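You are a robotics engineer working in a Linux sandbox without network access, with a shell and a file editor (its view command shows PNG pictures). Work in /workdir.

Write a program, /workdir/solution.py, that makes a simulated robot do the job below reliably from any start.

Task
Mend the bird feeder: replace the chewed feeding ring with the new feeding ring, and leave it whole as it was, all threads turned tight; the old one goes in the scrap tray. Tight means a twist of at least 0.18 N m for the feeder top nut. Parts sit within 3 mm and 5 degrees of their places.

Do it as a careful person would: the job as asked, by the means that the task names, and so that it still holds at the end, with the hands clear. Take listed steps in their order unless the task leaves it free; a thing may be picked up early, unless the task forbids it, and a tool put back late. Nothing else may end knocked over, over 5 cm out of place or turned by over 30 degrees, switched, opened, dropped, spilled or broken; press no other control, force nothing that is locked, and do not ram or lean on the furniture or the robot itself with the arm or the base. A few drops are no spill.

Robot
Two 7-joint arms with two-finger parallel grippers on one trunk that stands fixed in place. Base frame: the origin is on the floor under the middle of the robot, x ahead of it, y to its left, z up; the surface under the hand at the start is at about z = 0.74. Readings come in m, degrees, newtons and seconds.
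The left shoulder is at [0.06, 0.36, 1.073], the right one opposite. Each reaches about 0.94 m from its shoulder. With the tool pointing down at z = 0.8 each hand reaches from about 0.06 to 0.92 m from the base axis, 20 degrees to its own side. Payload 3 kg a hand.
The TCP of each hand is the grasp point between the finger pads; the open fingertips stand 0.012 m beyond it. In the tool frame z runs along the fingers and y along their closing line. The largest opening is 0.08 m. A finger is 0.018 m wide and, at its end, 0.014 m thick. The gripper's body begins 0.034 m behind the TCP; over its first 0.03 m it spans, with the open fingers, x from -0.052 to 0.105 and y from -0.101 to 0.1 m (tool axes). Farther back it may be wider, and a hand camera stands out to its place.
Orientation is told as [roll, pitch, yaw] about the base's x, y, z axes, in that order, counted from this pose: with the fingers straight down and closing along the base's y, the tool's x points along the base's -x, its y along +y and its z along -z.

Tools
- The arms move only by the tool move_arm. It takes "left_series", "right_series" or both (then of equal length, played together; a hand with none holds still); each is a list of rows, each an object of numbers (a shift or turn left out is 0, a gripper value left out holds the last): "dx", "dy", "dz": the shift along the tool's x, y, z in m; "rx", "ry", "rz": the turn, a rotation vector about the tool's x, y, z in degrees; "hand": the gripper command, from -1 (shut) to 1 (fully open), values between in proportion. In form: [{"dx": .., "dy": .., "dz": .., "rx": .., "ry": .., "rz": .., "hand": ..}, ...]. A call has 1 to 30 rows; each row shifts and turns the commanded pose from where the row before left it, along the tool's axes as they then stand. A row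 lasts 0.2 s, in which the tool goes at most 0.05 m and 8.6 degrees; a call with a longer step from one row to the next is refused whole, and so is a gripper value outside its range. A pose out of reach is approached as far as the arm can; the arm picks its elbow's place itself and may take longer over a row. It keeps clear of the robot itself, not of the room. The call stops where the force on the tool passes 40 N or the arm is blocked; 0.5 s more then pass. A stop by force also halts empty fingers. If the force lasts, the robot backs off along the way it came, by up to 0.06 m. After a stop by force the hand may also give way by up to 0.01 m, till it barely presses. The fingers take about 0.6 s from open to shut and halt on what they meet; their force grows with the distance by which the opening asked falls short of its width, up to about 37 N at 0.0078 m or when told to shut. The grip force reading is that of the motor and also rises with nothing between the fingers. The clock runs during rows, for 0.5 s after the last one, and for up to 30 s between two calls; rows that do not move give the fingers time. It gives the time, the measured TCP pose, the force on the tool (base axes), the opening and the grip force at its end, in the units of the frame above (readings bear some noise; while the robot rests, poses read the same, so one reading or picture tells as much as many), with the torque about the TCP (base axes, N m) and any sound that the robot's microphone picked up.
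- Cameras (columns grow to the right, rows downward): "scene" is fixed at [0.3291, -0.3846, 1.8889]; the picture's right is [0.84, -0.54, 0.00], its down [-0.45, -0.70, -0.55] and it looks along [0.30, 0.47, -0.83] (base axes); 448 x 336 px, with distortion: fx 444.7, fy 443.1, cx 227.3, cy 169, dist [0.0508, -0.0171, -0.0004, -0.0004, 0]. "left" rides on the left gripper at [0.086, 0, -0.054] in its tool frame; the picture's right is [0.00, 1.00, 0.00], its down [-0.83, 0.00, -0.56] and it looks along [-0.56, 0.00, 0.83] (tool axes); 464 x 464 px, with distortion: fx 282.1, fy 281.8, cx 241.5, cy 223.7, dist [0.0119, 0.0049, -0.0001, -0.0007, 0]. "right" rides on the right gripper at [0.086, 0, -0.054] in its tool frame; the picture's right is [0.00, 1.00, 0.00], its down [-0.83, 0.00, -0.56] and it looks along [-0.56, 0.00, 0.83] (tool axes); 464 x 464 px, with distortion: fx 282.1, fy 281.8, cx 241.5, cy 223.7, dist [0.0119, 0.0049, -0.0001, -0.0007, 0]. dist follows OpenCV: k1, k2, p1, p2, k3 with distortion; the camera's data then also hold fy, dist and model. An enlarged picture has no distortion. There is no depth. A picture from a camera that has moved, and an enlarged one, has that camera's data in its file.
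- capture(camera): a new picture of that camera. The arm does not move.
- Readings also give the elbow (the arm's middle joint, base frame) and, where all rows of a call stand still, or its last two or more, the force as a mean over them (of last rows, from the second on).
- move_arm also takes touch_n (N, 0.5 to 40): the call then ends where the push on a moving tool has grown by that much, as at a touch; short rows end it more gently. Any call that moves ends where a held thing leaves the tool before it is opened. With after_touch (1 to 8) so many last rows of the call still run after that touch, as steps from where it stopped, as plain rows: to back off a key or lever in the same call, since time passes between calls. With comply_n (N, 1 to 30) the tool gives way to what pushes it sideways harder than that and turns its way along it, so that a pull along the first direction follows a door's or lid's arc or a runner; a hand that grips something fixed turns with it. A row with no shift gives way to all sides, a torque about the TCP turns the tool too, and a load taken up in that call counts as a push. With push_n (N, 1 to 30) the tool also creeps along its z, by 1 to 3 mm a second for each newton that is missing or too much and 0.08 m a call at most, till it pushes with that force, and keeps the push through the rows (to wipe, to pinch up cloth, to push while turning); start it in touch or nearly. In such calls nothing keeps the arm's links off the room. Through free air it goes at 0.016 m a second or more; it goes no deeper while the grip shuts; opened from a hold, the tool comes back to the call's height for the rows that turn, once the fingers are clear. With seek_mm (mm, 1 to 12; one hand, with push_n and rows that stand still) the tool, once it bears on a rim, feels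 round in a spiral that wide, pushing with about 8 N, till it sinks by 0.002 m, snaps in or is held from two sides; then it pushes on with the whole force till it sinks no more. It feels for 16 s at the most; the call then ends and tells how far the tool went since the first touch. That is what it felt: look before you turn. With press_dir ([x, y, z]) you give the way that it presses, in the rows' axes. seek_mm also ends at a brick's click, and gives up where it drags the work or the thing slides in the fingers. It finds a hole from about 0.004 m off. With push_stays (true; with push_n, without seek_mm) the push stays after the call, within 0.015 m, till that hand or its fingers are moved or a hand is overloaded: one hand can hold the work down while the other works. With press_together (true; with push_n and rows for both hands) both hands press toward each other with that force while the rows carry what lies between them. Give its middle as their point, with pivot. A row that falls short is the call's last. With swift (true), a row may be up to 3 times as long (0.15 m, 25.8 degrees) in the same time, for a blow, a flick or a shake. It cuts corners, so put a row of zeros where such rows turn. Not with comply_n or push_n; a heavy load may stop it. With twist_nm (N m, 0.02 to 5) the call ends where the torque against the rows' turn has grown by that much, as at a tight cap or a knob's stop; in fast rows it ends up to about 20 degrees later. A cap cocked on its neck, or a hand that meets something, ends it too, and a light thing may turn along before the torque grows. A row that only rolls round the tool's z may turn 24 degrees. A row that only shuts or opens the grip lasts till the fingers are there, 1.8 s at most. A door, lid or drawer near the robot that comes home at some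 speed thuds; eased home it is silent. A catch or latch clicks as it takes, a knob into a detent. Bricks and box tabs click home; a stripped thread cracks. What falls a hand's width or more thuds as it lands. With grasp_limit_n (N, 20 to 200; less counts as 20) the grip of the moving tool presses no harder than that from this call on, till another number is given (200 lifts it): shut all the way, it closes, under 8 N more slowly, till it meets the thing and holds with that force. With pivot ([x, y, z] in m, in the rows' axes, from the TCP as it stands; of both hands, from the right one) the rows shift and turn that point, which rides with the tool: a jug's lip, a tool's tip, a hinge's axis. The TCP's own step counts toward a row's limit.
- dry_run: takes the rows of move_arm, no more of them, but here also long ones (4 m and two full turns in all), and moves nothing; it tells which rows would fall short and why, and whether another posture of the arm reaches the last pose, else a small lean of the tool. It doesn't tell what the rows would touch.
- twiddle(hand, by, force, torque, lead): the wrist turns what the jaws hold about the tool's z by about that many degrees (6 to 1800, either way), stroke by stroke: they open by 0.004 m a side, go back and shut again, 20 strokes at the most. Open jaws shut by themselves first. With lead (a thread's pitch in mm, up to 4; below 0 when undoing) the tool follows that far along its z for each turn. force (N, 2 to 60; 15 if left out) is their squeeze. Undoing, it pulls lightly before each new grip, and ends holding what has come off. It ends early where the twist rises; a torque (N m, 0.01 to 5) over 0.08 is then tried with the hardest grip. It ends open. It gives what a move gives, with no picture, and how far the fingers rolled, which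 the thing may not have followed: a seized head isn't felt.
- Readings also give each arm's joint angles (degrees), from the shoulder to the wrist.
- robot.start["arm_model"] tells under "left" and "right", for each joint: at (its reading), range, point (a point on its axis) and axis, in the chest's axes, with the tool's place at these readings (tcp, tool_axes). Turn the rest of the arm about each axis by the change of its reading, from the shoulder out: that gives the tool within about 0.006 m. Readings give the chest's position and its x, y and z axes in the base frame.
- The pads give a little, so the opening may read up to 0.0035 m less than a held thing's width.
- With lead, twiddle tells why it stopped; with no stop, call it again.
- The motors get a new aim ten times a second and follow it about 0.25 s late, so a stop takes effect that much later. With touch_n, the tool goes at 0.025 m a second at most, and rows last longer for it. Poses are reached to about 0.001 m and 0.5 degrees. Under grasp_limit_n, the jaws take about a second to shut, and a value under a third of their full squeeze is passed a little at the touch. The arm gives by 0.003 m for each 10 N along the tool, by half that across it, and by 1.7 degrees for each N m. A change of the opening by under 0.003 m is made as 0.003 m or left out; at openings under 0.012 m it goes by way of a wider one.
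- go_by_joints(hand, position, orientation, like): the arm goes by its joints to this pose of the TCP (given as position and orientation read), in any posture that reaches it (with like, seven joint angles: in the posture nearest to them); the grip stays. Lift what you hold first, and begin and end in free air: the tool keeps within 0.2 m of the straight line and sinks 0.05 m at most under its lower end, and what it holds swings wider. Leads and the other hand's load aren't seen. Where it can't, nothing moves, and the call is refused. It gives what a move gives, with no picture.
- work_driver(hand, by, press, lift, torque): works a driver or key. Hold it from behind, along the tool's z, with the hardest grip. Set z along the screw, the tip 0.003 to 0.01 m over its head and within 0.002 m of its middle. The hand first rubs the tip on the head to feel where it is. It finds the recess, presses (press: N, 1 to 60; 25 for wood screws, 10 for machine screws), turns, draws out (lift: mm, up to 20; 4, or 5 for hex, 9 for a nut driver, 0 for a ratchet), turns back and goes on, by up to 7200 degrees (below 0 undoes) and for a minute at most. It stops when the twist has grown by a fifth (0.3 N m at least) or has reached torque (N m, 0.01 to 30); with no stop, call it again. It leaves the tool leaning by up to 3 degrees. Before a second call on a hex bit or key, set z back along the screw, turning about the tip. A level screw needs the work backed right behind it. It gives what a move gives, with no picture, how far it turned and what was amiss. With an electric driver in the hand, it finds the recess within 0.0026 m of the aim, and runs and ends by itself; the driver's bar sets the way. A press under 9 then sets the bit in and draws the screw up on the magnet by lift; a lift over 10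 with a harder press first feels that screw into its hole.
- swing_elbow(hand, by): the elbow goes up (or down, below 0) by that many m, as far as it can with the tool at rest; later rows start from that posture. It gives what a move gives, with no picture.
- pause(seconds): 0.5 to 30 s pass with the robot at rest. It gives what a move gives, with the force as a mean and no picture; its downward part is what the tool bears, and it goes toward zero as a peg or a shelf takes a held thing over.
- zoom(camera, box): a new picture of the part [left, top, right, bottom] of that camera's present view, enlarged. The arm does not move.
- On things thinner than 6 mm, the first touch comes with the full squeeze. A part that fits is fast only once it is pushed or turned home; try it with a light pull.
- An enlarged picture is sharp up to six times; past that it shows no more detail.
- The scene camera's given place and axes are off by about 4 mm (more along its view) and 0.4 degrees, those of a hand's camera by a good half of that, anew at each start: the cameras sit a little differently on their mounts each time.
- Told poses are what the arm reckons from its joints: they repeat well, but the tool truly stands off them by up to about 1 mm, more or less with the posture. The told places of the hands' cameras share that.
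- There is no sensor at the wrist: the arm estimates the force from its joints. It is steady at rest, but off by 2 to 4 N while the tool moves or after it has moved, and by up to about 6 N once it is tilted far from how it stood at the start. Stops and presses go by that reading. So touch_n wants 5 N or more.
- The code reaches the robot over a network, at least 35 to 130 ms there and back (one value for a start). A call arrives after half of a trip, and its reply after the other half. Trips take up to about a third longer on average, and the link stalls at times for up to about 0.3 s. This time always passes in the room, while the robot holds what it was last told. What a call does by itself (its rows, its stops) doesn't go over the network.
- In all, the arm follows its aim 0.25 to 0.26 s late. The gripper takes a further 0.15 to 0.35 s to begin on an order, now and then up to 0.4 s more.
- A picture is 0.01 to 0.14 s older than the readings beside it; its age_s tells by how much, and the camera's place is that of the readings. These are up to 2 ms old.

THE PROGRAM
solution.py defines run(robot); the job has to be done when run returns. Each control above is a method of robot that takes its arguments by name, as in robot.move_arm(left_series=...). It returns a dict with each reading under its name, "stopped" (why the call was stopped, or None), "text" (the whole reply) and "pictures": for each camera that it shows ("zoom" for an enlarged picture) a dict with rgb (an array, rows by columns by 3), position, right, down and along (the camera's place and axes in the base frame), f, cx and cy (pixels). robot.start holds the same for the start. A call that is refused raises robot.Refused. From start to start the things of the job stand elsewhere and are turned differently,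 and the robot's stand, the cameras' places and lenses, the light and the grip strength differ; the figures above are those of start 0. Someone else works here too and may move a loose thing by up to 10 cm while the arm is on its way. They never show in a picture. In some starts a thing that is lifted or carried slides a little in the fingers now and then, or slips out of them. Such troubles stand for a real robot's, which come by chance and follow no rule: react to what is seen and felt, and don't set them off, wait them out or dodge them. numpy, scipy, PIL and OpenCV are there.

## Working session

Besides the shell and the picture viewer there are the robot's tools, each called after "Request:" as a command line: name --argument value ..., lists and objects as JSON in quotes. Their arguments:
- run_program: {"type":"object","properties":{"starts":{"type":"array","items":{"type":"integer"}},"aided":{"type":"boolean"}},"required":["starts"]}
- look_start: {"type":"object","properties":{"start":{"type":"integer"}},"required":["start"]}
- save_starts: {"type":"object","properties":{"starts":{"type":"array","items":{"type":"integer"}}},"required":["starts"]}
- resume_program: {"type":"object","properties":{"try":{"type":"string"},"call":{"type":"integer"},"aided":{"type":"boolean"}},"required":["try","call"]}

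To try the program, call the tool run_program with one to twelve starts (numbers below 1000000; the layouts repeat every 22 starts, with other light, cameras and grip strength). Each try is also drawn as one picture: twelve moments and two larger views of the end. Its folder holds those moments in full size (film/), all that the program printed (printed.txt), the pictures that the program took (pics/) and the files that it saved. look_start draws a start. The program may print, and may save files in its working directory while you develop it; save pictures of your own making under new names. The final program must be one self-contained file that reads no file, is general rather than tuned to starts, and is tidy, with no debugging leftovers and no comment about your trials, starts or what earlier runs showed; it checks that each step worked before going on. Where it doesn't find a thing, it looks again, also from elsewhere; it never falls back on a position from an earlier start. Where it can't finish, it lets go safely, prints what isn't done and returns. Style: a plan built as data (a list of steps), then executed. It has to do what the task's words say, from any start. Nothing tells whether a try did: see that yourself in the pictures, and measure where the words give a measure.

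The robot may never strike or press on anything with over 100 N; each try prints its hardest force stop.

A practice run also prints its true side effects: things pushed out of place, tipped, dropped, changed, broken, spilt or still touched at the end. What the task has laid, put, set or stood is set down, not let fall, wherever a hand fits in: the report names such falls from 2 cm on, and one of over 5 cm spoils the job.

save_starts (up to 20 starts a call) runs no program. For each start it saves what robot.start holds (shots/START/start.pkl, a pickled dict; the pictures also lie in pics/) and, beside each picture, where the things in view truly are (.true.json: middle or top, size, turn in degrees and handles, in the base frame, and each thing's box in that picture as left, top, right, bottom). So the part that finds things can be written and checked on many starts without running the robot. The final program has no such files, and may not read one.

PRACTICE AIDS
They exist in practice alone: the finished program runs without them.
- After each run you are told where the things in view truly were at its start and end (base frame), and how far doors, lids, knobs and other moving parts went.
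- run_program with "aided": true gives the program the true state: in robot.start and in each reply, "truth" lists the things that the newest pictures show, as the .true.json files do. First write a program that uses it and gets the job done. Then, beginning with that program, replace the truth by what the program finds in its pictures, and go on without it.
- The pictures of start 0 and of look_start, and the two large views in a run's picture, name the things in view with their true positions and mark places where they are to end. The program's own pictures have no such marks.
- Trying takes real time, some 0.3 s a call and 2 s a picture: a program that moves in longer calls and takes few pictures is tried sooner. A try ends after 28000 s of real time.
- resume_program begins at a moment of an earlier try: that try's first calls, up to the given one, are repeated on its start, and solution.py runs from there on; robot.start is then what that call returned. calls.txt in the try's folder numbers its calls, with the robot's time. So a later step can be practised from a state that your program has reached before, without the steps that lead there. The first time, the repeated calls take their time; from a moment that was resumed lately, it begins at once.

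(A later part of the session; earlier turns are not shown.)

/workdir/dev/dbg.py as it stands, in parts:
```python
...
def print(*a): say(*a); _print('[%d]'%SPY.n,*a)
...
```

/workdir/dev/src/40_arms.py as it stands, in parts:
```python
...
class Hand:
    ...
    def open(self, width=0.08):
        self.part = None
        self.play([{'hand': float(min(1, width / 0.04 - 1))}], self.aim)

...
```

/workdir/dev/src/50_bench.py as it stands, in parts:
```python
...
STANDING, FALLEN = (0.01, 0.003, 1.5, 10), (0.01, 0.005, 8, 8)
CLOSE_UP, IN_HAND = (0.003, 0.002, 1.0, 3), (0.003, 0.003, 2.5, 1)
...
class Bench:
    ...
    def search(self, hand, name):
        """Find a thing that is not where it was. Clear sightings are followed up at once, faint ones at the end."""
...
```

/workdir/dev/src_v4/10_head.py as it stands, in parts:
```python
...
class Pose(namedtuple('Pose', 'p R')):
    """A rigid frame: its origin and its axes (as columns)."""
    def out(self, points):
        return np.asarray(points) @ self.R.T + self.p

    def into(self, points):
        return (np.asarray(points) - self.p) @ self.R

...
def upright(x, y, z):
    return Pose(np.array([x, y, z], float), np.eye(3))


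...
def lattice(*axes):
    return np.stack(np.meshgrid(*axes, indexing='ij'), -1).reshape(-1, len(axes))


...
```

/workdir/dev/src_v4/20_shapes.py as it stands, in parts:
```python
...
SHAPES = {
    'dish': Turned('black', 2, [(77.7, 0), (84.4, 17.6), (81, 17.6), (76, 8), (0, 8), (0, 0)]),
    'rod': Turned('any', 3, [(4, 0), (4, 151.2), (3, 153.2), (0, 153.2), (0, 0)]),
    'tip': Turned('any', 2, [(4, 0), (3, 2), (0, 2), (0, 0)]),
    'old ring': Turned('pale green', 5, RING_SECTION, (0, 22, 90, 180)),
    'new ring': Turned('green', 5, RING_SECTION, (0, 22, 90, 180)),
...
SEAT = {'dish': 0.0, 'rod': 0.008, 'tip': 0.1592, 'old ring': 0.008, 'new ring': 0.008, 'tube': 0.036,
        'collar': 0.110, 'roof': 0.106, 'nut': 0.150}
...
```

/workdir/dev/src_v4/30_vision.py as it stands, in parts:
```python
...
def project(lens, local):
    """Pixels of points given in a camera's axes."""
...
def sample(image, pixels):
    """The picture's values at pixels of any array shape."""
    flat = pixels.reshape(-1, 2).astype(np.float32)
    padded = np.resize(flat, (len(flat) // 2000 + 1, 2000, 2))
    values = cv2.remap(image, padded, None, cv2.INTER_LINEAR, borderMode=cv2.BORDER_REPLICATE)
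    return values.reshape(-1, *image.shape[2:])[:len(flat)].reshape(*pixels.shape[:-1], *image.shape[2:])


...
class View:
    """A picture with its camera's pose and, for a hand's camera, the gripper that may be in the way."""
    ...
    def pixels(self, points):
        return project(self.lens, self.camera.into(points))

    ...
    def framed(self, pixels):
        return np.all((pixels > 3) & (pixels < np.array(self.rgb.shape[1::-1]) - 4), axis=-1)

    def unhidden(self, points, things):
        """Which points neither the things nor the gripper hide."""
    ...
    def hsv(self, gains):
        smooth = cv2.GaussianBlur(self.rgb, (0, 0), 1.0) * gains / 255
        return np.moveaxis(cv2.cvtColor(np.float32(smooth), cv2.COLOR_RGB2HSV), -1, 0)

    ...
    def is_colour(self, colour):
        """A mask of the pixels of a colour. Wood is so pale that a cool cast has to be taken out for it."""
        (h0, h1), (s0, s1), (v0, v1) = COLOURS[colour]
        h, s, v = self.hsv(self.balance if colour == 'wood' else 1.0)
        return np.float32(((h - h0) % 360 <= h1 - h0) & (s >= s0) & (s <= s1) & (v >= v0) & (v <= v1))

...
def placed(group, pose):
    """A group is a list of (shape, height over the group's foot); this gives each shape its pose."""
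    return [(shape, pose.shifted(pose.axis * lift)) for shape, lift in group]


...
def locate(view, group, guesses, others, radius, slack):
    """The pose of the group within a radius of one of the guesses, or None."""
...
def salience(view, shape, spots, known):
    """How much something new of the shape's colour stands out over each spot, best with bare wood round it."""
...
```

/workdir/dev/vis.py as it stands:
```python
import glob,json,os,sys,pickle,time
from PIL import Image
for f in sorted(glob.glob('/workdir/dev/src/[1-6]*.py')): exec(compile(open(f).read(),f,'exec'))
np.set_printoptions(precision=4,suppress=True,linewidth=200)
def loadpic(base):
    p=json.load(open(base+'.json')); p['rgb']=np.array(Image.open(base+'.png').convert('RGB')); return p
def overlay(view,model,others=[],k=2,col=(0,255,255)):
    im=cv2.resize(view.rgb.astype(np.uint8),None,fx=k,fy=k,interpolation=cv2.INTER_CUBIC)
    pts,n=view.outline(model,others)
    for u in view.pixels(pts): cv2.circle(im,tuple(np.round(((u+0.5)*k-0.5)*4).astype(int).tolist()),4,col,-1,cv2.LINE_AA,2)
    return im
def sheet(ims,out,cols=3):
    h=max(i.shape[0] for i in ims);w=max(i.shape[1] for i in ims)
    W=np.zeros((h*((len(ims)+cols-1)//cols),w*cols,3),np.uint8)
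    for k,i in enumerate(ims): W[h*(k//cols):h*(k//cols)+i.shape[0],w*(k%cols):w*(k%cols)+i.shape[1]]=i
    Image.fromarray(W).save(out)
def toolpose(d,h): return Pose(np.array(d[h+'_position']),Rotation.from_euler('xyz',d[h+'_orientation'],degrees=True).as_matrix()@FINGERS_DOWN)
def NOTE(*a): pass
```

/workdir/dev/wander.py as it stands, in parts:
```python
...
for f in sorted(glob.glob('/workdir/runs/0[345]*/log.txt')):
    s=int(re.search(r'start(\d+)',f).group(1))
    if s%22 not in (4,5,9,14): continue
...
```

Request:
run_program --starts '[154,155,156,157,158,159,160,161,162,163,164,165]' --aided false

```text
start 154: the program ran to its end; ended at 666 s after 385 calls; force stops 0; side effects: none; picture: runs/060_start154/film.png
truly, at the start (base frame, m): bird feeder dish middle [0.716, 0.303, 0.821], turned -157.0 degrees; new feeding ring middle [0.847, 0.286, 0.758], turned -97.0 degrees; seed tube middle [0.716, 0.303, 0.816], turned -157.0 degrees; feeder roof middle [0.716, 0.303, 0.868], turned -157.0 degrees; feeder top nut middle [0.716, 0.303, 0.902], turned -157.0 degrees; chewed feeding ring middle [0.716, 0.303, 0.766], turned -157.0 degrees; feeder scrap top [0.691, 0.009, 0.744], turned 15.0 degrees; scrap tray middle [0.691, 0.009, 0.755], turned 15.0 degrees
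truly, at the end (base frame, m): bird feeder dish middle [0.717, 0.301, 0.821], turned -158.0 degrees; new feeding ring middle [0.716, 0.301, 0.766], turned -67.0 degrees; seed tube middle [0.715, 0.301, 0.816], turned -156.0 degrees; feeder roof middle [0.716, 0.301, 0.868], turned -158.0 degrees; feeder top nut middle [0.717, 0.301, 0.902], turned 123.0 degrees; chewed feeding ring middle [0.691, 0.008, 0.762], turned 168.0 degrees; feeder scrap top [0.691, 0.009, 0.744], turned 15.0 degrees
The feeder is mended and the chewed ring is in the scrap tray.

start 155: the program ran to its end; ended at 675 s after 377 calls; force stops 0; side effects: none; picture: runs/060_start155/film.png
truly, at the start (base frame, m): bird feeder dish middle [0.718, 0.135, 0.821], turned -45.0 degrees; new feeding ring middle [0.607, 0.166, 0.758], turned -62.0 degrees; seed tube middle [0.718, 0.135, 0.816], turned -45.0 degrees; feeder roof middle [0.718, 0.135, 0.868], turned -45.0 degrees; feeder top nut middle [0.718, 0.135, 0.902], turned -45.0 degrees; chewed feeding ring middle [0.718, 0.135, 0.766], turned -45.0 degrees; feeder scrap top [0.7, -0.23, 0.744], turned -90.0 degrees; scrap tray middle [0.7, -0.23, 0.755], turned -90.0 degrees
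truly, at the end (base frame, m): bird feeder dish middle [0.717, 0.134, 0.821], turned -46.0 degrees; new feeding ring middle [0.716, 0.134, 0.766], turned -136.0 degrees; seed tube middle [0.716, 0.133, 0.816], turned -45.0 degrees; feeder roof middle [0.717, 0.134, 0.868], turned -46.0 degrees; feeder top nut middle [0.717, 0.134, 0.902], turned 72.0 degrees; chewed feeding ring middle [0.7, -0.228, 0.762], turned -65.0 degrees; feeder scrap top [0.7, -0.23, 0.744], turned -90.0 degrees
The feeder is mended and the chewed ring is in the scrap tray.

start 156: the program ran to its end; ended at 685 s after 390 calls; force stops 0; side effects: none; picture: runs/060_start156/film.png
truly, at the start (base frame, m): bird feeder dish middle [0.579, 0.235, 0.821], turned -134.0 degrees; new feeding ring middle [0.594, 0.347, 0.758], turned -106.0 degrees; seed tube middle [0.579, 0.235, 0.816], turned -134.0 degrees; feeder roof middle [0.579, 0.235, 0.868], turned -134.0 degrees; feeder top nut middle [0.579, 0.235, 0.902], turned -134.0 degrees; chewed feeding ring middle [0.579, 0.235, 0.766], turned -134.0 degrees; feeder scrap top [0.65, -0.08, 0.744], turned -90.0 degrees; scrap tray middle [0.65, -0.08, 0.755], turned -90.0 degrees
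truly, at the end (base frame, m): bird feeder dish middle [0.58, 0.239, 0.821], turned -134.0 degrees; new feeding ring middle [0.579, 0.239, 0.766], turned -43.0 degrees; seed tube middle [0.578, 0.24, 0.816], turned -133.0 degrees; feeder roof middle [0.58, 0.24, 0.868], turned -134.0 degrees; feeder top nut middle [0.58, 0.239, 0.902], turned -9.0 degrees; chewed feeding ring middle [0.653, -0.08, 0.762], turned -145.0 degrees; feeder scrap top [0.65, -0.08, 0.744], turned -90.0 degrees; rack end middle [0.454, -0.8, 0.8], turned -90.0 degrees
The feeder is mended and the chewed ring is in the scrap tray.

start 157: the program ran to its end; ended at 670 s after 383 calls; force stops 0; side effects: none; picture: runs/060_start157/film.png
truly, at the start (base frame, m): bird feeder dish middle [0.605, 0.082, 0.821], turned -135.0 degrees; new feeding ring middle [0.796, 0.336, 0.758], turned -100.0 degrees; seed tube middle [0.605, 0.082, 0.816], turned -135.0 degrees; feeder roof middle [0.605, 0.082, 0.868], turned -135.0 degrees; feeder top nut middle [0.605, 0.082, 0.902], turned -135.0 degrees; chewed feeding ring middle [0.605, 0.082, 0.766], turned -135.0 degrees; feeder scrap top [0.7, -0.23, 0.744], turned -90.0 degrees; scrap tray middle [0.7, -0.23, 0.755], turned -90.0 degrees
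truly, at the end (base frame, m): bird feeder dish middle [0.606, 0.08, 0.821], turned -134.0 degrees; new feeding ring middle [0.606, 0.079, 0.766], turned -134.0 degrees; seed tube middle [0.606, 0.079, 0.816], turned -127.0 degrees; tube collar middle [0.607, 0.079, 0.859], turned -134.0 degrees; feeder roof middle [0.607, 0.08, 0.868], turned -136.0 degrees; feeder top nut middle [0.606, 0.08, 0.902], turned -72.0 degrees; chewed feeding ring middle [0.698, -0.231, 0.762], turned -123.0 degrees; feeder scrap top [0.7, -0.23, 0.744], turned -90.0 degrees
Trouble: the tube slipped out of the fingers.
The feeder is mended and the chewed ring is in the scrap tray.

start 158: the program ran to its end; ended at 824 s after 434 calls; force stops 0; side effects: none; picture: runs/060_start158/film.png
truly, at the start (base frame, m): bird feeder dish middle [0.62, 0.288, 0.821], turned -168.0 degrees; new feeding ring middle [0.645, 0.223, 0.77], turned -121.0 degrees; seed tube middle [0.62, 0.288, 0.816], turned -168.0 degrees; feeder roof middle [0.62, 0.288, 0.868], turned -168.0 degrees; feeder top nut middle [0.62, 0.288, 0.902], turned -168.0 degrees; chewed feeding ring middle [0.62, 0.288, 0.766], turned -168.0 degrees; feeder scrap top [0.65, -0.33, 0.744], turned -90.0 degrees; scrap tray middle [0.65, -0.33, 0.755], turned -90.0 degrees
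truly, at the end (base frame, m): bird feeder dish middle [0.615, 0.284, 0.821], turned -163.0 degrees; new feeding ring middle [0.615, 0.284, 0.766], turned -70.0 degrees; seed tube middle [0.615, 0.285, 0.816], turned -154.0 degrees; tube collar middle [0.615, 0.285, 0.859], turned -142.0 degrees; feeder roof middle [0.615, 0.284, 0.868], turned -179.0 degrees; feeder top nut middle [0.615, 0.284, 0.902], turned 14.0 degrees; chewed feeding ring middle [0.653, -0.33, 0.762], turned -153.0 degrees; feeder scrap top [0.65, -0.33, 0.744], turned -90.0 degrees
The feeder is mended and the chewed ring is in the scrap tray.

start 159: the program ran to its end; ended at 1139 s after 546 calls; force stops 0; side effects: none; picture: runs/060_start159/film.png
truly, at the start (base frame, m): bird feeder dish middle [0.591, 0.268, 0.823], turned -111.0 degrees; new feeding ring middle [0.586, 0.361, 0.766], turned -100.0 degrees; seed tube middle [0.591, 0.269, 0.818], turned -110.0 degrees; feeder roof middle [0.591, 0.268, 0.87], turned -110.0 degrees; feeder top nut middle [0.591, 0.266, 0.904], turned -111.0 degrees; chewed feeding ring middle [0.59, 0.27, 0.768], turned -110.0 degrees; feeder scrap top [0.65, -0.18, 0.744], turned -90.0 degrees; scrap tray middle [0.65, -0.18, 0.755], turned -90.0 degrees; bird feeder leaflet middle [0.862, 0.041, 0.873], turned -85.0 degrees
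truly, at the end (base frame, m): bird feeder dish middle [0.588, 0.271, 0.821], turned -113.0 degrees; new feeding ring middle [0.58, 0.45, 0.758], turned -137.0 degrees; seed tube middle [0.589, 0.269, 0.816], turned -134.0 degrees; tube collar middle [0.62, 0.11, 0.749], turned -110.0 degrees; feeder roof middle [0.421, 0.19, 0.762], turned -110.0 degrees; feeder top nut middle [0.52, 0.131, 0.752], turned 65.0 degrees; chewed feeding ring middle [0.588, 0.27, 0.766], turned -134.0 degrees; feeder scrap top [0.65, -0.18, 0.744], turned -90.0 degrees
Trouble: the dish does not show clearly.
Trouble: the dish is nowhere to be seen.
Trouble: the dish is nowhere to be seen.
Trouble: the dish is nowhere to be seen.
Trouble: the dish is nowhere to be seen.
Trouble: the dish is nowhere to be seen.
Trouble: the dish is nowhere to be seen.
Trouble: the dish is nowhere to be seen.
Trouble: the dish is nowhere to be seen.
Trouble: the dish is nowhere to be seen.
Trouble: the dish is nowhere to be seen.
Not done: take the tube off; take the chewed ring off; put the new ring on; put the tube on; put the collar on; put the roof on; screw the nut on tight; put the chewed ring in the scrap tray; check the feeder.

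start 160: the program ran to its end; ended at 669 s after 366 calls; force stops 0; side effects: none; picture: runs/060_start160/film.png
truly, at the start (base frame, m): bird feeder dish middle [0.483, -0.02, 0.821], turned -128.0 degrees; new feeding ring middle [0.587, 0.307, 0.758], turned -93.0 degrees; seed tube middle [0.483, -0.02, 0.816], turned -128.0 degrees; feeder roof middle [0.483, -0.02, 0.868], turned -128.0 degrees; feeder top nut middle [0.483, -0.02, 0.902], turned -128.0 degrees; chewed feeding ring middle [0.483, -0.02, 0.766], turned -128.0 degrees; feeder scrap top [0.6, -0.23, 0.744], turned -90.0 degrees; scrap tray middle [0.6, -0.23, 0.755], turned -90.0 degrees; bird feeder leaflet middle [0.882, 0.045, 0.873], turned -86.0 degrees
truly, at the end (base frame, m): bird feeder dish middle [0.476, -0.025, 0.821], turned -128.0 degrees; new feeding ring middle [0.476, -0.025, 0.766], turned -129.0 degrees; seed tube middle [0.476, -0.025, 0.816], turned -112.0 degrees; feeder roof middle [0.475, -0.025, 0.868], turned -132.0 degrees; feeder top nut middle [0.476, -0.025, 0.902], turned 151.0 degrees; chewed feeding ring middle [0.6, -0.229, 0.762], turned -148.0 degrees; feeder scrap top [0.6, -0.23, 0.744], turned -90.0 degrees
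The feeder is mended and the chewed ring is in the scrap tray.

start 161: the program ran to its end; ended at 603 s after 351 calls; force stops 0; side effects: none; picture: runs/060_start161/film.png
truly, at the start (base frame, m): bird feeder dish middle [0.642, 0.253, 0.821], turned -71.0 degrees; new feeding ring middle [0.579, 0.42, 0.758], turned -74.0 degrees; seed tube middle [0.642, 0.253, 0.816], turned -71.0 degrees; feeder roof middle [0.643, 0.253, 0.868], turned -71.0 degrees; feeder top nut middle [0.642, 0.253, 0.902], turned -71.0 degrees; chewed feeding ring middle [0.642, 0.253, 0.766], turned -71.0 degrees; feeder scrap top [0.75, -0.13, 0.744], turned -90.0 degrees; scrap tray middle [0.75, -0.13, 0.755], turned -90.0 degrees
truly, at the end (base frame, m): bird feeder dish middle [0.642, 0.253, 0.821], turned -70.0 degrees; new feeding ring middle [0.643, 0.253, 0.766], turned -72.0 degrees; seed tube middle [0.642, 0.253, 0.816], turned -70.0 degrees; feeder roof middle [0.642, 0.253, 0.868], turned -71.0 degrees; feeder top nut middle [0.642, 0.253, 0.902], turned -78.0 degrees; chewed feeding ring middle [0.748, -0.13, 0.762], turned -80.0 degrees; feeder scrap top [0.75, -0.13, 0.744], turned -90.0 degrees
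The feeder is mended and the chewed ring is in the scrap tray.

start 162: the program ran to its end; ended at 641 s after 372 calls; force stops 0; side effects: none; picture: runs/060_start162/film.png
truly, at the start (base frame, m): bird feeder dish middle [0.682, 0.072, 0.821], turned -121.0 degrees; new feeding ring middle [0.73, 0.269, 0.758], turned -106.0 degrees; seed tube middle [0.682, 0.072, 0.816], turned -121.0 degrees; feeder roof middle [0.682, 0.072, 0.868], turned -121.0 degrees; feeder top nut middle [0.682, 0.072, 0.902], turned -121.0 degrees; chewed feeding ring middle [0.682, 0.072, 0.766], turned -121.0 degrees; feeder scrap top [0.7, -0.18, 0.744], turned -90.0 degrees; scrap tray middle [0.7, -0.18, 0.755], turned -90.0 degrees; bird feeder leaflet middle [0.974, 0.253, 0.873], turned -88.0 degrees
truly, at the end (base frame, m): bird feeder dish middle [0.676, 0.067, 0.821], turned -123.0 degrees; new feeding ring middle [0.677, 0.067, 0.766], turned -122.0 degrees; seed tube middle [0.677, 0.067, 0.816], turned -124.0 degrees; feeder roof middle [0.677, 0.067, 0.868], turned -130.0 degrees; feeder top nut middle [0.676, 0.067, 0.902], turned -43.0 degrees; chewed feeding ring middle [0.699, -0.179, 0.762], turned -91.0 degrees; feeder scrap top [0.7, -0.18, 0.744], turned -90.0 degrees
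The feeder is mended and the chewed ring is in the scrap tray.

start 163: the program ran to its end; ended at 834 s after 456 calls; force stops 0; side effects: none; picture: runs/060_start163/film.png
truly, at the start (base frame, m): bird feeder dish middle [0.703, 0.184, 0.822], turned -67.0 degrees; new feeding ring middle [0.675, 0.273, 0.766], turned -90.0 degrees; seed tube middle [0.703, 0.184, 0.817], turned -67.0 degrees; feeder roof middle [0.703, 0.183, 0.869], turned -67.0 degrees; feeder top nut middle [0.703, 0.183, 0.903], turned -67.0 degrees; chewed feeding ring middle [0.702, 0.185, 0.767], turned -67.0 degrees; feeder scrap top [0.75, -0.13, 0.744], turned -90.0 degrees; scrap tray middle [0.75, -0.13, 0.755], turned -90.0 degrees
truly, at the end (base frame, m): bird feeder dish middle [0.671, 0.121, 0.821], turned -5.0 degrees; new feeding ring middle [0.671, 0.121, 0.766], turned -7.0 degrees; seed tube middle [0.671, 0.121, 0.816], turned -9.0 degrees; feeder roof middle [0.671, 0.121, 0.868], turned -2.0 degrees; feeder top nut middle [0.671, 0.121, 0.902], turned -92.0 degrees; chewed feeding ring middle [0.751, -0.129, 0.762], turned 10.0 degrees; feeder scrap top [0.75, -0.13, 0.744], turned -90.0 degrees
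The feeder is mended and the chewed ring is in the scrap tray.

start 164: the program ran to its end; ended at 645 s after 370 calls; force stops 0; side effects: none; picture: runs/060_start164/film.png
truly, at the start (base frame, m): bird feeder dish middle [0.663, 0.045, 0.821], turned -137.0 degrees; new feeding ring middle [0.721, 0.284, 0.758], turned -94.0 degrees; seed tube middle [0.663, 0.045, 0.816], turned -137.0 degrees; feeder roof middle [0.663, 0.045, 0.868], turned -137.0 degrees; feeder top nut middle [0.663, 0.045, 0.902], turned -137.0 degrees; chewed feeding ring middle [0.663, 0.045, 0.766], turned -137.0 degrees; feeder scrap top [0.7, -0.28, 0.744], turned -90.0 degrees; scrap tray middle [0.7, -0.28, 0.755], turned -90.0 degrees
truly, at the end (base frame, m): bird feeder dish middle [0.665, 0.042, 0.821], turned -137.0 degrees; new feeding ring middle [0.664, 0.042, 0.766], turned -137.0 degrees; seed tube middle [0.665, 0.042, 0.816], turned -138.0 degrees; feeder roof middle [0.665, 0.042, 0.868], turned -136.0 degrees; feeder top nut middle [0.665, 0.042, 0.902], turned -124.0 degrees; chewed feeding ring middle [0.7, -0.28, 0.762], turned -136.0 degrees; feeder scrap top [0.7, -0.28, 0.744], turned -90.0 degrees
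The feeder is mended and the chewed ring is in the scrap tray.

start 165: the program ran to its end; ended at 708 s after 412 calls; force stops 0; side effects: none; picture: runs/060_start165/film.png
truly, at the start (base frame, m): bird feeder dish middle [0.594, 0.129, 0.821], turned -106.0 degrees; new feeding ring middle [0.691, 0.298, 0.758], turned -91.0 degrees; seed tube middle [0.594, 0.129, 0.816], turned -106.0 degrees; feeder roof middle [0.594, 0.129, 0.868], turned -106.0 degrees; feeder top nut middle [0.594, 0.129, 0.902], turned -106.0 degrees; chewed feeding ring middle [0.594, 0.129, 0.766], turned -106.0 degrees; feeder scrap top [0.7, -0.23, 0.744], turned -90.0 degrees; scrap tray middle [0.7, -0.23, 0.755], turned -90.0 degrees; bird feeder leaflet middle [0.867, 0.183, 0.873], turned -98.0 degrees
truly, at the end (base frame, m): bird feeder dish middle [0.595, 0.127, 0.821], turned -106.0 degrees; new feeding ring middle [0.595, 0.127, 0.766], turned -105.0 degrees; seed tube middle [0.596, 0.127, 0.816], turned -105.0 degrees; feeder roof middle [0.595, 0.128, 0.868], turned -106.0 degrees; feeder top nut middle [0.595, 0.127, 0.902], turned 180.0 degrees; chewed feeding ring middle [0.699, -0.229, 0.762], turned -110.0 degrees; feeder scrap top [0.7, -0.23, 0.744], turned -90.0 degrees
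Trouble: the old ring slipped out of the fingers.
The feeder is mended and the chewed ring is in the scrap tray.
```

```bash
cd /workdir/dev; cp ../solution.py final_060.py; ls ../runs/060_start159/pics | grep png | tr '\n' ' ' | cut -c1-3000; cat ../runs/060_start159/printed.txt | head -3
```

```text
000_left.png 000_right.png 000_scene.png 006_right.png 008_right.png 010_right.png 013_right.png 016_left.png 019_left.png 021_left.png 023_left.png 026_scene.png 031_right.png 033_right.png 036_right.png 038_right.png 042_left.png 044_left.png 046_left.png 049_left.png 051_scene.png 054_zoom.png 056_zoom.png 059_zoom.png 061_zoom.png 064_zoom.png 066_zoom.png 072_zoom.png 095_zoom.png 114_zoom.png 131_zoom.png 134_zoom.png 140_zoom.png 142_zoom.png 144_zoom.png 151_zoom.png 153_zoom.png 160_zoom.png 162_zoom.png 164_zoom.png 171_zoom.png 173_zoom.png 180_zoom.png 182_zoom.png 184_zoom.png 186_zoom.png 189_zoom.png 191_zoom.png 218_zoom.png 220_zoom.png 221_left.png 224_left.png 226_left.png 228_left.png 230_left.png 233_left.png 235_left.png 238_right.png 240_right.png 242_right.png 244_right.png 247_scene.png 249_zoom.png 250_zoom.png 252_zoom.png 254_zoom.png 256_zoom.png 258_zoom.png 261_zoom.png 286_zoom.png 287_left.png 290_zoom.png 292_zoom.png 294_zoom.png 296_zoom.png 298_zoom.png 299_left.png 301_left.png 304_left.png 306_left.png 308_left.png 310_left.png 312_left.png 315_right.png 317_right.png 319_right.png 322_right.png 324_scene.png 326_zoom.png 328_zoom.png 330_zoom.png 332_zoom.png 334_zoom.png 342_zoom.png 344_zoom.png 350_zoom.png 354_zoom.png 355_left.png 357_left.png 360_left.png 362_left.png 364_left.png 366_left.png 368_left.png 371_right.png 373_right.png 375_right.png 377_right.png 379_scene.png 381_zoom.png 382_zoom.png 384_zoom.png 385_left.png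 387_left.png 389_left.png 391_left.png 393_left.png 395_left.png 398_left.png 401_right.png 403_right.png 405_right.png 407_right.png 409_scene.png 411_zoom.png 412_zoom.png 413_zoom.png 415_zoom.png 416_left.png 418_left.png 420_left.png 422_left.png 424_left.png 426_left.png 428_left.png 432_right.png 434_right.png 436_right.png 438_right.png 440_scene.png 442_zoom.png 443_zoom.png 445_zoom.png 446_left.png 448_left.png 450_left.png 452_left.png 454_left.png 456_left.png 458_left.png 461_right.png 464_right.png 466_right.png 468_right.png 470_scene.png 472_zoom.png 473_zoom.png 475_zoom.png 476_left.png 478_left.png 480_left.png 482_left.png 484_left.png 486_left.png 488_left.png 491_right.png 494_right.png 496_right.png 498_right.png 500_scene.png 502_zoom.png 503_zoom.png 504_zoom.png 506_zoom.png 507_left.png 509_left.png 511_left.png 513_left.png 515_left.png 517_left.png 519_left.png 522_right.png 524_right.png 526_right.png 529_right.png 531_scene.png 533_zoom.png 534_zoom.png 536_zoom.png 537_left.png 539_left.png 541_left.png 543_left.png 545_left.png 547_left.png 549_left.png 552_right.png 554_right.png 556_right.png 558_right.png 561_scene.png 563_zoom.png 564_zoom.png 566_zoom.png 567_left.png 569_left.png 571_left.png 573_left.png 575_left.png 577_left.png 579_left.png 582_right.png 584_right.png 586_right.png 588_right.png 591_scene.png 593_zoom.png 594_zoom.png 
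Trouble: the dish does not show clearly.
Trouble: the dish is nowhere to be seen.
Trouble: the dish is nowhere to be seen.
```

View /workdir/runs/060_start159/film.png

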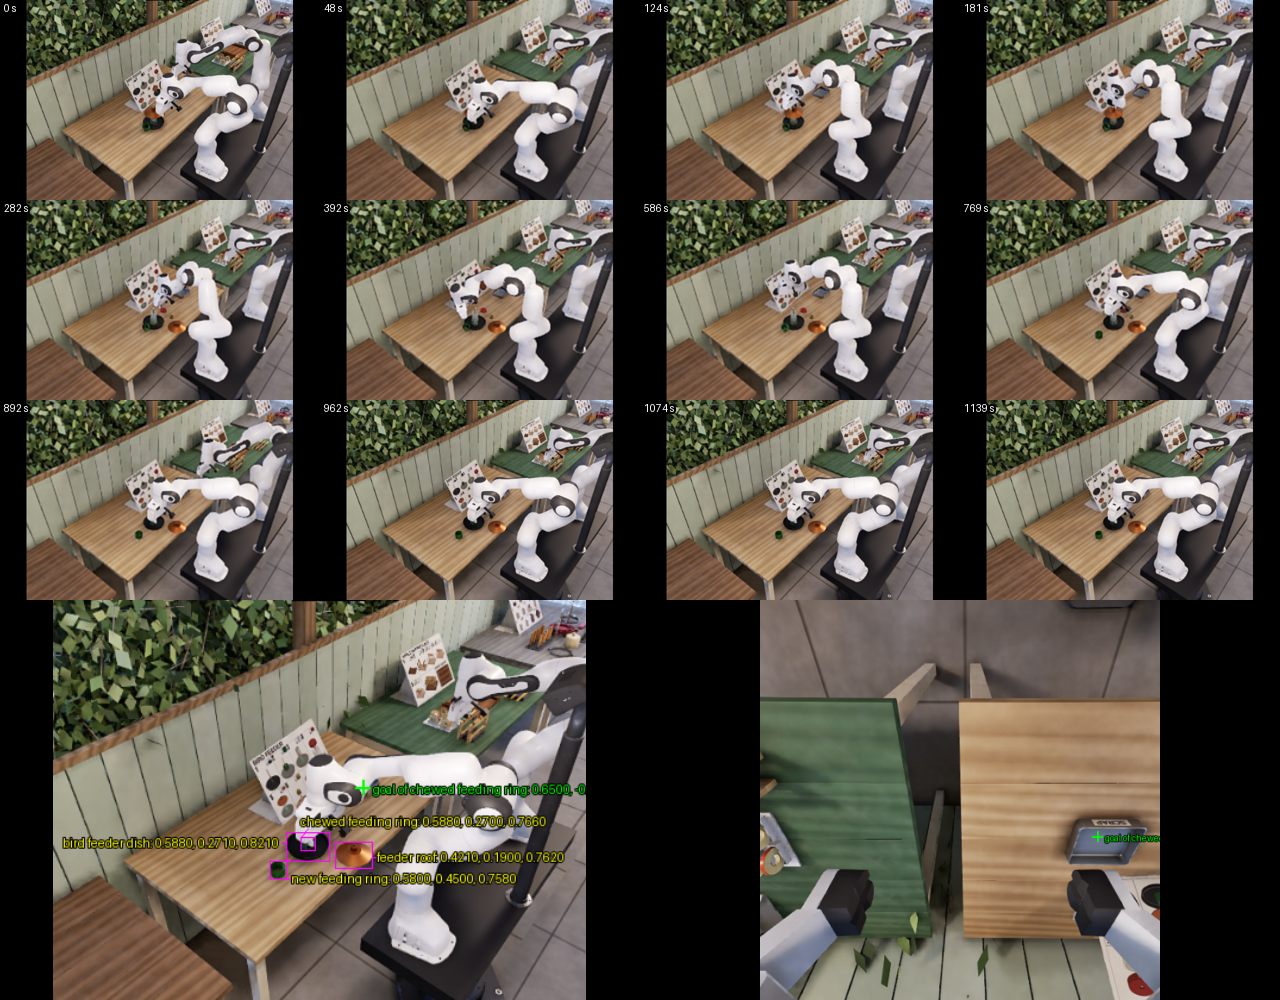

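```bash
cd /workdir/dev; python - <<'E'
from vis import *
d='/workdir/runs/060_start159/pics/'
names=['016_left','021_left','023_left','026_scene','064_zoom','140_zoom','160_zoom','218_zoom','220_zoom','221_left','224_left','249_zoom','354_zoom','355_left','381_zoom','384_zoom']
ims=[]
for n in names:
    im=np.array(Image.open(d+n+'.png').convert('RGB')); im=cv2.resize(im,(360,360)); cv2.putText(im,n,(4,20),0,0.7,(255,255,0),2); ims.append(im)
sheet(ims,'s.png',4)
E
```

```text
(no output)
```

View /workdir/dev/s.png

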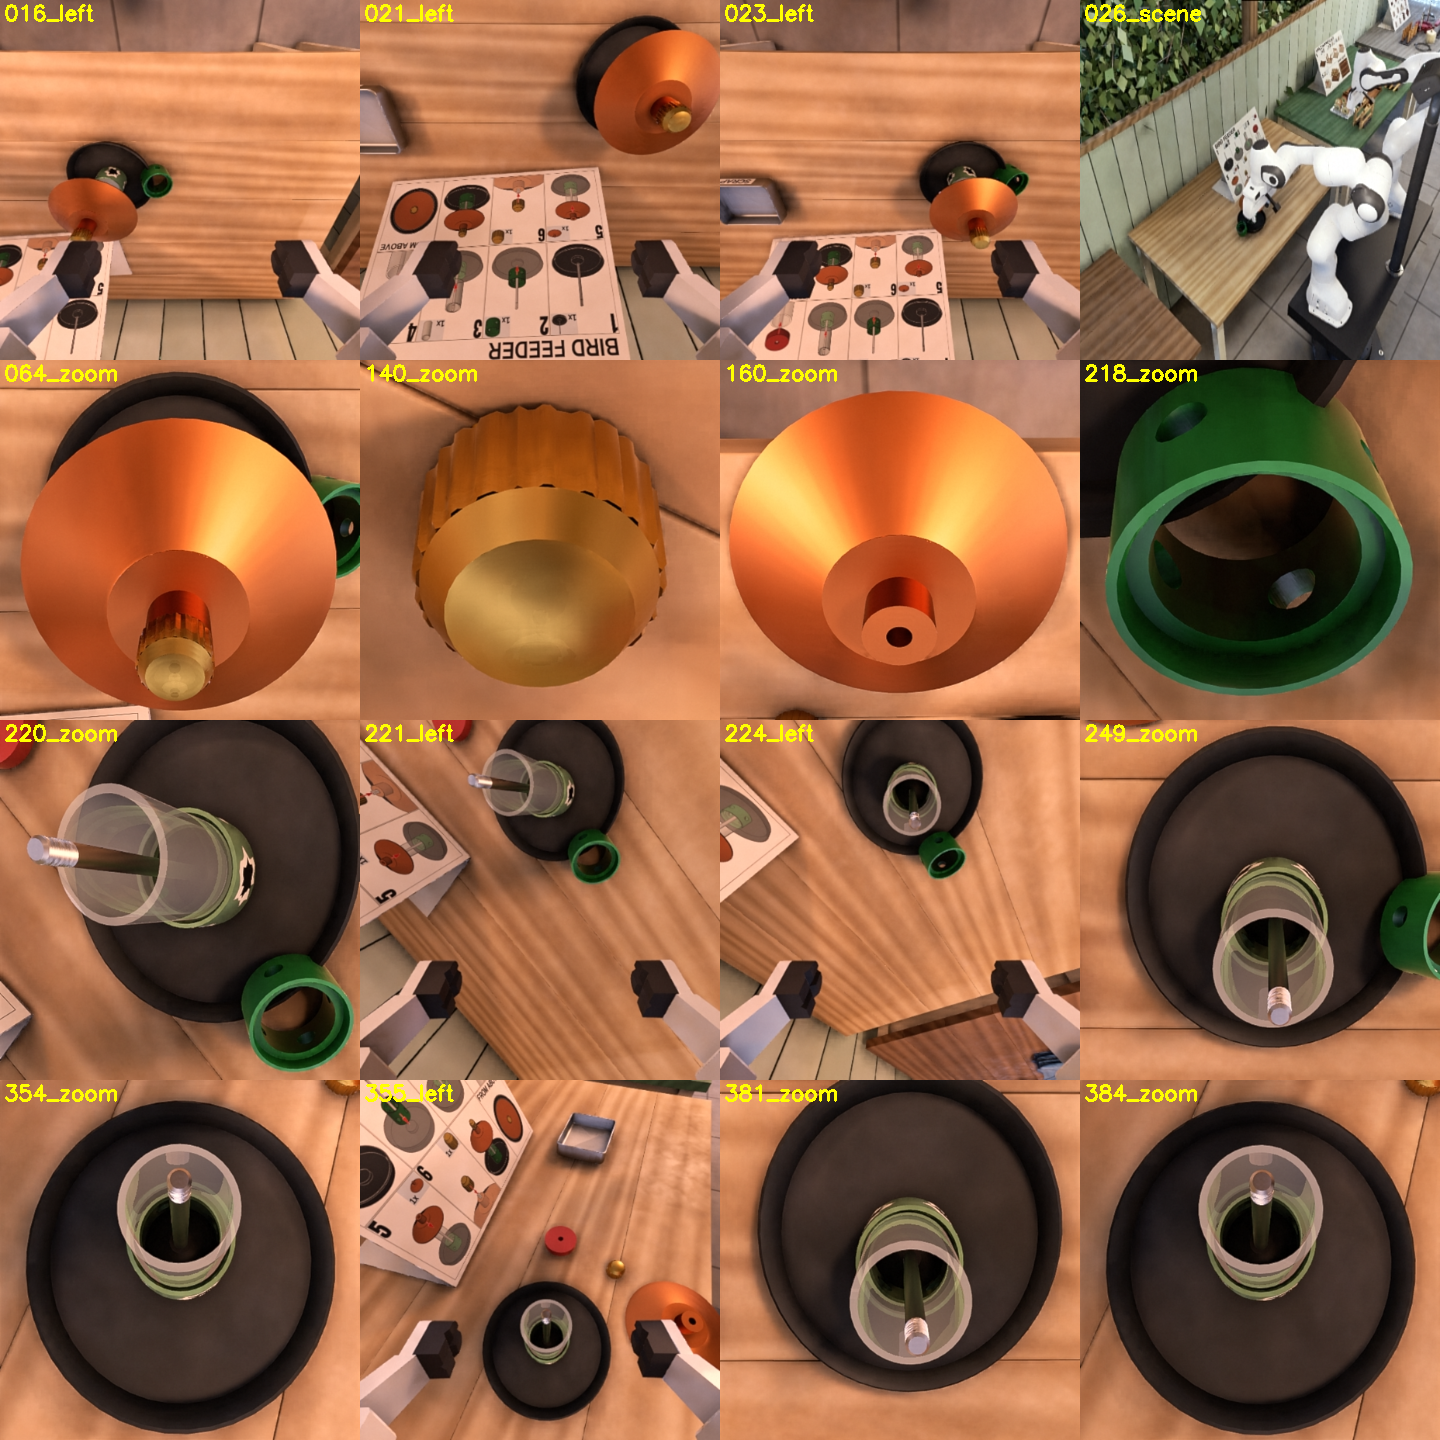

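```bash
cd /workdir/dev; cat > t28.py <<'E'
from vis import *
d='/workdir/runs/060_start159/pics/'
def NOTE(k,*a):
    if k=='locate':
        view,group,pose,others,e,c=a
        per=[]
        for shape,place in placed(group,pose):
            skin=place.out(shape.skin(shape.radius/3)); sh=view.unhidden(skin,placed(group,pose)); px=view.pixels(skin[sh]); px=px[view.framed(px)]
            h,s,v=(sample(x,px) for x in view.hsv(1.0))
            if len(px) and shape.colour!='any': per.append((shape.colour,round(float(sample(view.is_colour(shape.colour),px).mean()),2),np.percentile(h,[25,50,75]).round(),np.median(s).round(2),np.median(v).round(2)))
        print('   edges %.2f colours %.2f'%(e,c),per)
g=[(SHAPES[n],SEAT[n]) for n in ('dish','rod','old ring','tube')]
for n in ['220_zoom','249_zoom','354_zoom','381_zoom']:
    print(n); v=View(loadpic(d+n)); locate(v,g,[upright(0.588,0.271,0.741)],[],0.015,CLOSE_UP)
g=[(SHAPES[n],SEAT[n]) for n in ('dish','rod','roof','nut')]
for n in ['016_left','019_left','021_left','023_left']:
    print(n); v=View(loadpic(d+n)); locate(v,g,[upright(0.591,0.268,0.741)],[],0.02,STANDING)
    print('   wood',v.is_colour('wood').mean(), salience(v,SHAPES['dish'],np.array([[0.591,0.268,0.74]]),[]), [np.median(x[80:130]).round(2) for x in v.hsv(1.0)])
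E
python t28.py; ls ../shots | wc -l; ls -d ../runs/*/pics | wc -l; df -h /workdir | tail -1
```

```text
220_zoom
249_zoom
354_zoom
381_zoom
016_left
   wood 0.8661889 [0.4749] [np.float32(23.47), np.float32(0.55), np.float32(0.98)]
019_left
   wood 0.7953097 [0.1954] [np.float32(22.72), np.float32(0.59), np.float32(0.76)]
021_left
   wood 0.79734415 [0.2937] [np.float32(21.66), np.float32(0.57), np.float32(0.73)]
023_left
   wood 0.8521338 [0.4933] [np.float32(23.05), np.float32(0.54), np.float32(0.91)]
24
205
/dev/vda        252G  7.4G   74G  10% /
```

```bash
cd /workdir/dev; sed -i 's/^g=\[(SHAPES\[n\],SEAT\[n\]) for n in (.dish.,.rod.,.old ring.,.tube.)\]/import vis; vis.NOTE=NOTE\n&/' t28.py; python t28.py; ls ../shots | tr '\n' ' '; cat t20.py | head -30
```

```text
220_zoom
   edges 0.55 colours 0.05 [('black', 0.75, array([17., 19., 22.]), np.float32(0.37), np.float32(0.21)), ('pale green', 0.05, array([26., 36., 51.]), np.float32(0.34), np.float32(0.45))]
249_zoom
   edges 0.54 colours 0.01 [('black', 0.89, array([16., 19., 20.]), np.float32(0.37), np.float32(0.21)), ('pale green', 0.02, array([31., 45., 53.]), np.float32(0.37), np.float32(0.43))]
354_zoom
   edges 0.78 colours 0.09 [('black', 0.94, array([12., 17., 20.]), np.float32(0.33), np.float32(0.16)), ('pale green', 0.11, array([34., 47., 55.]), np.float32(0.34), np.float32(0.49))]
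381_zoom
   edges 0.72 colours 0.00 [('black', 0.87, array([17., 18., 20.]), np.float32(0.37), np.float32(0.21)), ('pale green', 0.02, array([30., 41., 51.]), np.float32(0.39), np.float32(0.41))]
016_left
   edges 0.59 colours 0.45 [('black', 0.82, array([18., 18., 21.]), np.float32(0.47), np.float32(0.16)), ('copper', 1.0, array([16., 18., 18.]), np.float32(0.78), np.float32(0.58)), ('brass', 0.45, array([12., 19., 24.]), np.float32(0.67), np.float32(0.38))]
   wood 0.8661889 [0.4749] [np.float32(23.47), np.float32(0.55), np.float32(0.98)]
019_left
   edges 0.72 colours 0.72 [('black', 0.92, array([18., 20., 63.]), np.float32(0.49), np.float32(0.15)), ('copper', 1.0, array([17., 18., 19.]), np.float32(0.79), np.float32(0.56)), ('brass', 0.74, array([20., 26., 30.]), np.float32(0.86), np.float32(0.5))]
   wood 0.7953097 [0.1954] [np.float32(22.72), np.float32(0.59), np.float32(0.76)]
021_left
   edges 0.73 colours 0.73 [('black', 0.96, array([14., 18., 19.]), np.float32(0.46), np.float32(0.1)), ('copper', 1.0, array([17., 18., 19.]), np.float32(0.8), np.float32(0.55)), ('brass', 0.74, array([20., 26., 31.]), np.float32(0.84), np.float32(0.5))]
   wood 0.79734415 [0.2937] [np.float32(21.66), np.float32(0.57), np.float32(0.73)]
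023_left
   edges 0.68 colours 0.86 [('black', 0.85, array([17., 19., 21.]), np.float32(0.48), np.float32(0.15)), ('copper', 1.0, array([17., 18., 19.]), np.float32(0.75), np.float32(0.57)), ('brass', 0.86, array([23., 28., 31.]), np.float32(0.72), np.float32(0.6))]
   wood 0.8521338 [0.4933] [np.float32(23.05), np.float32(0.54), np.float32(0.91)]
0 1 10 11 12 13 14 15 16 17 18 19 2 20 21 22 23 3 4 5 6 7 8 9 """survey on saved pictures, all starts"""
import re
from vis import *
seen=pickle.load(open('surveys.pkl','rb'))
def truth_of(n):
    T={}
    for f in glob.glob(f'/workdir/shots/{n%22}/pics/*.true.json'):
        j=json.load(open(f)); 
        for t in (j if isinstance(j,list) else j.get('things',j)): T[t['name']]=t
    return T
class B(Bench):
    def __init__(s): s.level=0.74; s.table=None; s.hands=[]; s.at={}; s.stack=['dish', 'rod', 'old ring', 'tube', 'collar', 'roof', 'nut']
k,m=map(int,sys.argv[1:3]); maps={}
for n,(d,fs) in ([(n,seen[n]) for n in map(int,sys.argv[3:])] or sorted(seen.items(),reverse=True)[k::m]):
    T=truth_of(n); views=[View(loadpic(f[:-5])) for f in fs]; bal=[]
    for vs in (views[:4],views[4:8]):
        g=wood_balance(vs,0.74); bal.append(np.round(g,2))
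        for v in vs: v.balance=g
    b=B(); b.table=Table(0.74,views[:8],[]); out=[str(n)]
    for name,tn in (('dish','bird feeder dish'),('new ring','new feeding ring'),('tray','scrap tray')):
        c=np.array(T[tn]['centre'])
        for lean in (0,180):
            S=[s for s in (b.spot_in(v,name,lean) for v in views) if s]
            if any(b.support(name,p,S)>0.7 for _,p in S): break
        if not S: out.append(name+' NONE'); continue
        p=max(S,key=lambda s:b.support(name,s[1],S))[1]; b.note(name,p)
        false=[round(b.support(name,s[1],S),2) for s in S if np.linalg.norm((s[1].p-c)[:2])>0.025]
        out.append(f'{name} {np.linalg.norm((p.p-c)[:2]*1000):.0f} {b.support(name,p,S):.2f} f {max(false+[0])}')
    t=Table(0.74,views[:8],b.things()); im=np.zeros((*t.CELLS,3),np.uint8); im[t.to_edge>0]=(200,160,90); im[t.to_unknown==0]=(255,0,0)
    for s,p in b.things(): cv2.circle(im,tuple(int(v[0]) for v in t.cell(p.p[None])[::-1]),int(s.radius/t.CELL),(255,255,255))
```

```bash
cd /workdir/dev; cat > t29.py <<'E'
import re
from vis import *
D={}
for d in sorted(glob.glob('/workdir/runs/*/pics')):
    n=int(re.search(r'start(\d+)',d).group(1))
    if not os.path.exists(d+'/000_left.png') or not glob.glob(d+'/0[0-2]?_scene.json')[1:]: continue
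    fs=sorted(f[:-5] for f in glob.glob(d+'/0[0-2]?_[lr]*.json') if 'true' not in f)
    L=[f for f in fs if 'left' in f][:5]; R=[f for f in fs if 'right' in f][:5]
    if len(L)==5 and len(R)==5: D[n]=(d,L,R)
pickle.dump(D,open('casts.pkl','wb')); print(len(D),sorted(D))
ims=[]
for n in sorted(D)[::-1][:24]:
    p=loadpic(D[n][1][1]); im=p['rgb'].copy()
    mount=Pose(np.array([0.086,0,-0.054]),np.array([[0,1,0],[-0.83,0,-0.56],[-0.56,0,0.83]]).T)
    pts=lattice([0.011],[-0.062,-0.058,0.058,0.062],[-0.03,-0.024])
    for u in project(p,mount.into(pts)): cv2.circle(im,tuple(np.round(u).astype(int).tolist()),2,(255,0,0),-1)
    cv2.putText(im,str(n),(4,280),0,1,(255,255,0),2); ims.append(im[250:])
sheet(ims,'s.png',3)
E
python t29.py
```

```text
145 [0, 1, 2, 3, 4, 5, 6, 7, 8, 9, 10, 11, 12, 13, 14, 15, 16, 17, 18, 19, 20, 21, 22, 23, 24, 25, 26, 27, 28, 29, 30, 31, 33, 34, 36, 37, 38, 44, 45, 46, 47, 48, 49, 50, 51, 53, 54, 57, 58, 62, 66, 67, 68, 69, 72, 73, 74, 76, 77, 78, 79, 81, 82, 83, 84, 85, 86, 87, 88, 89, 90, 91, 92, 93, 94, 95, 96, 97, 98, 99, 100, 101, 102, 103, 104, 105, 106, 107, 108, 109, 110, 111, 112, 113, 114, 115, 116, 117, 118, 119, 120, 121, 122, 123, 125, 126, 127, 128, 129, 130, 131, 132, 133, 134, 135, 136, 137, 138, 139, 140, 141, 142, 143, 144, 145, 146, 147, 148, 149, 150, 151, 152, 153, 154, 155, 156, 157, 158, 159, 160, 161, 162, 163, 164, 165]
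```

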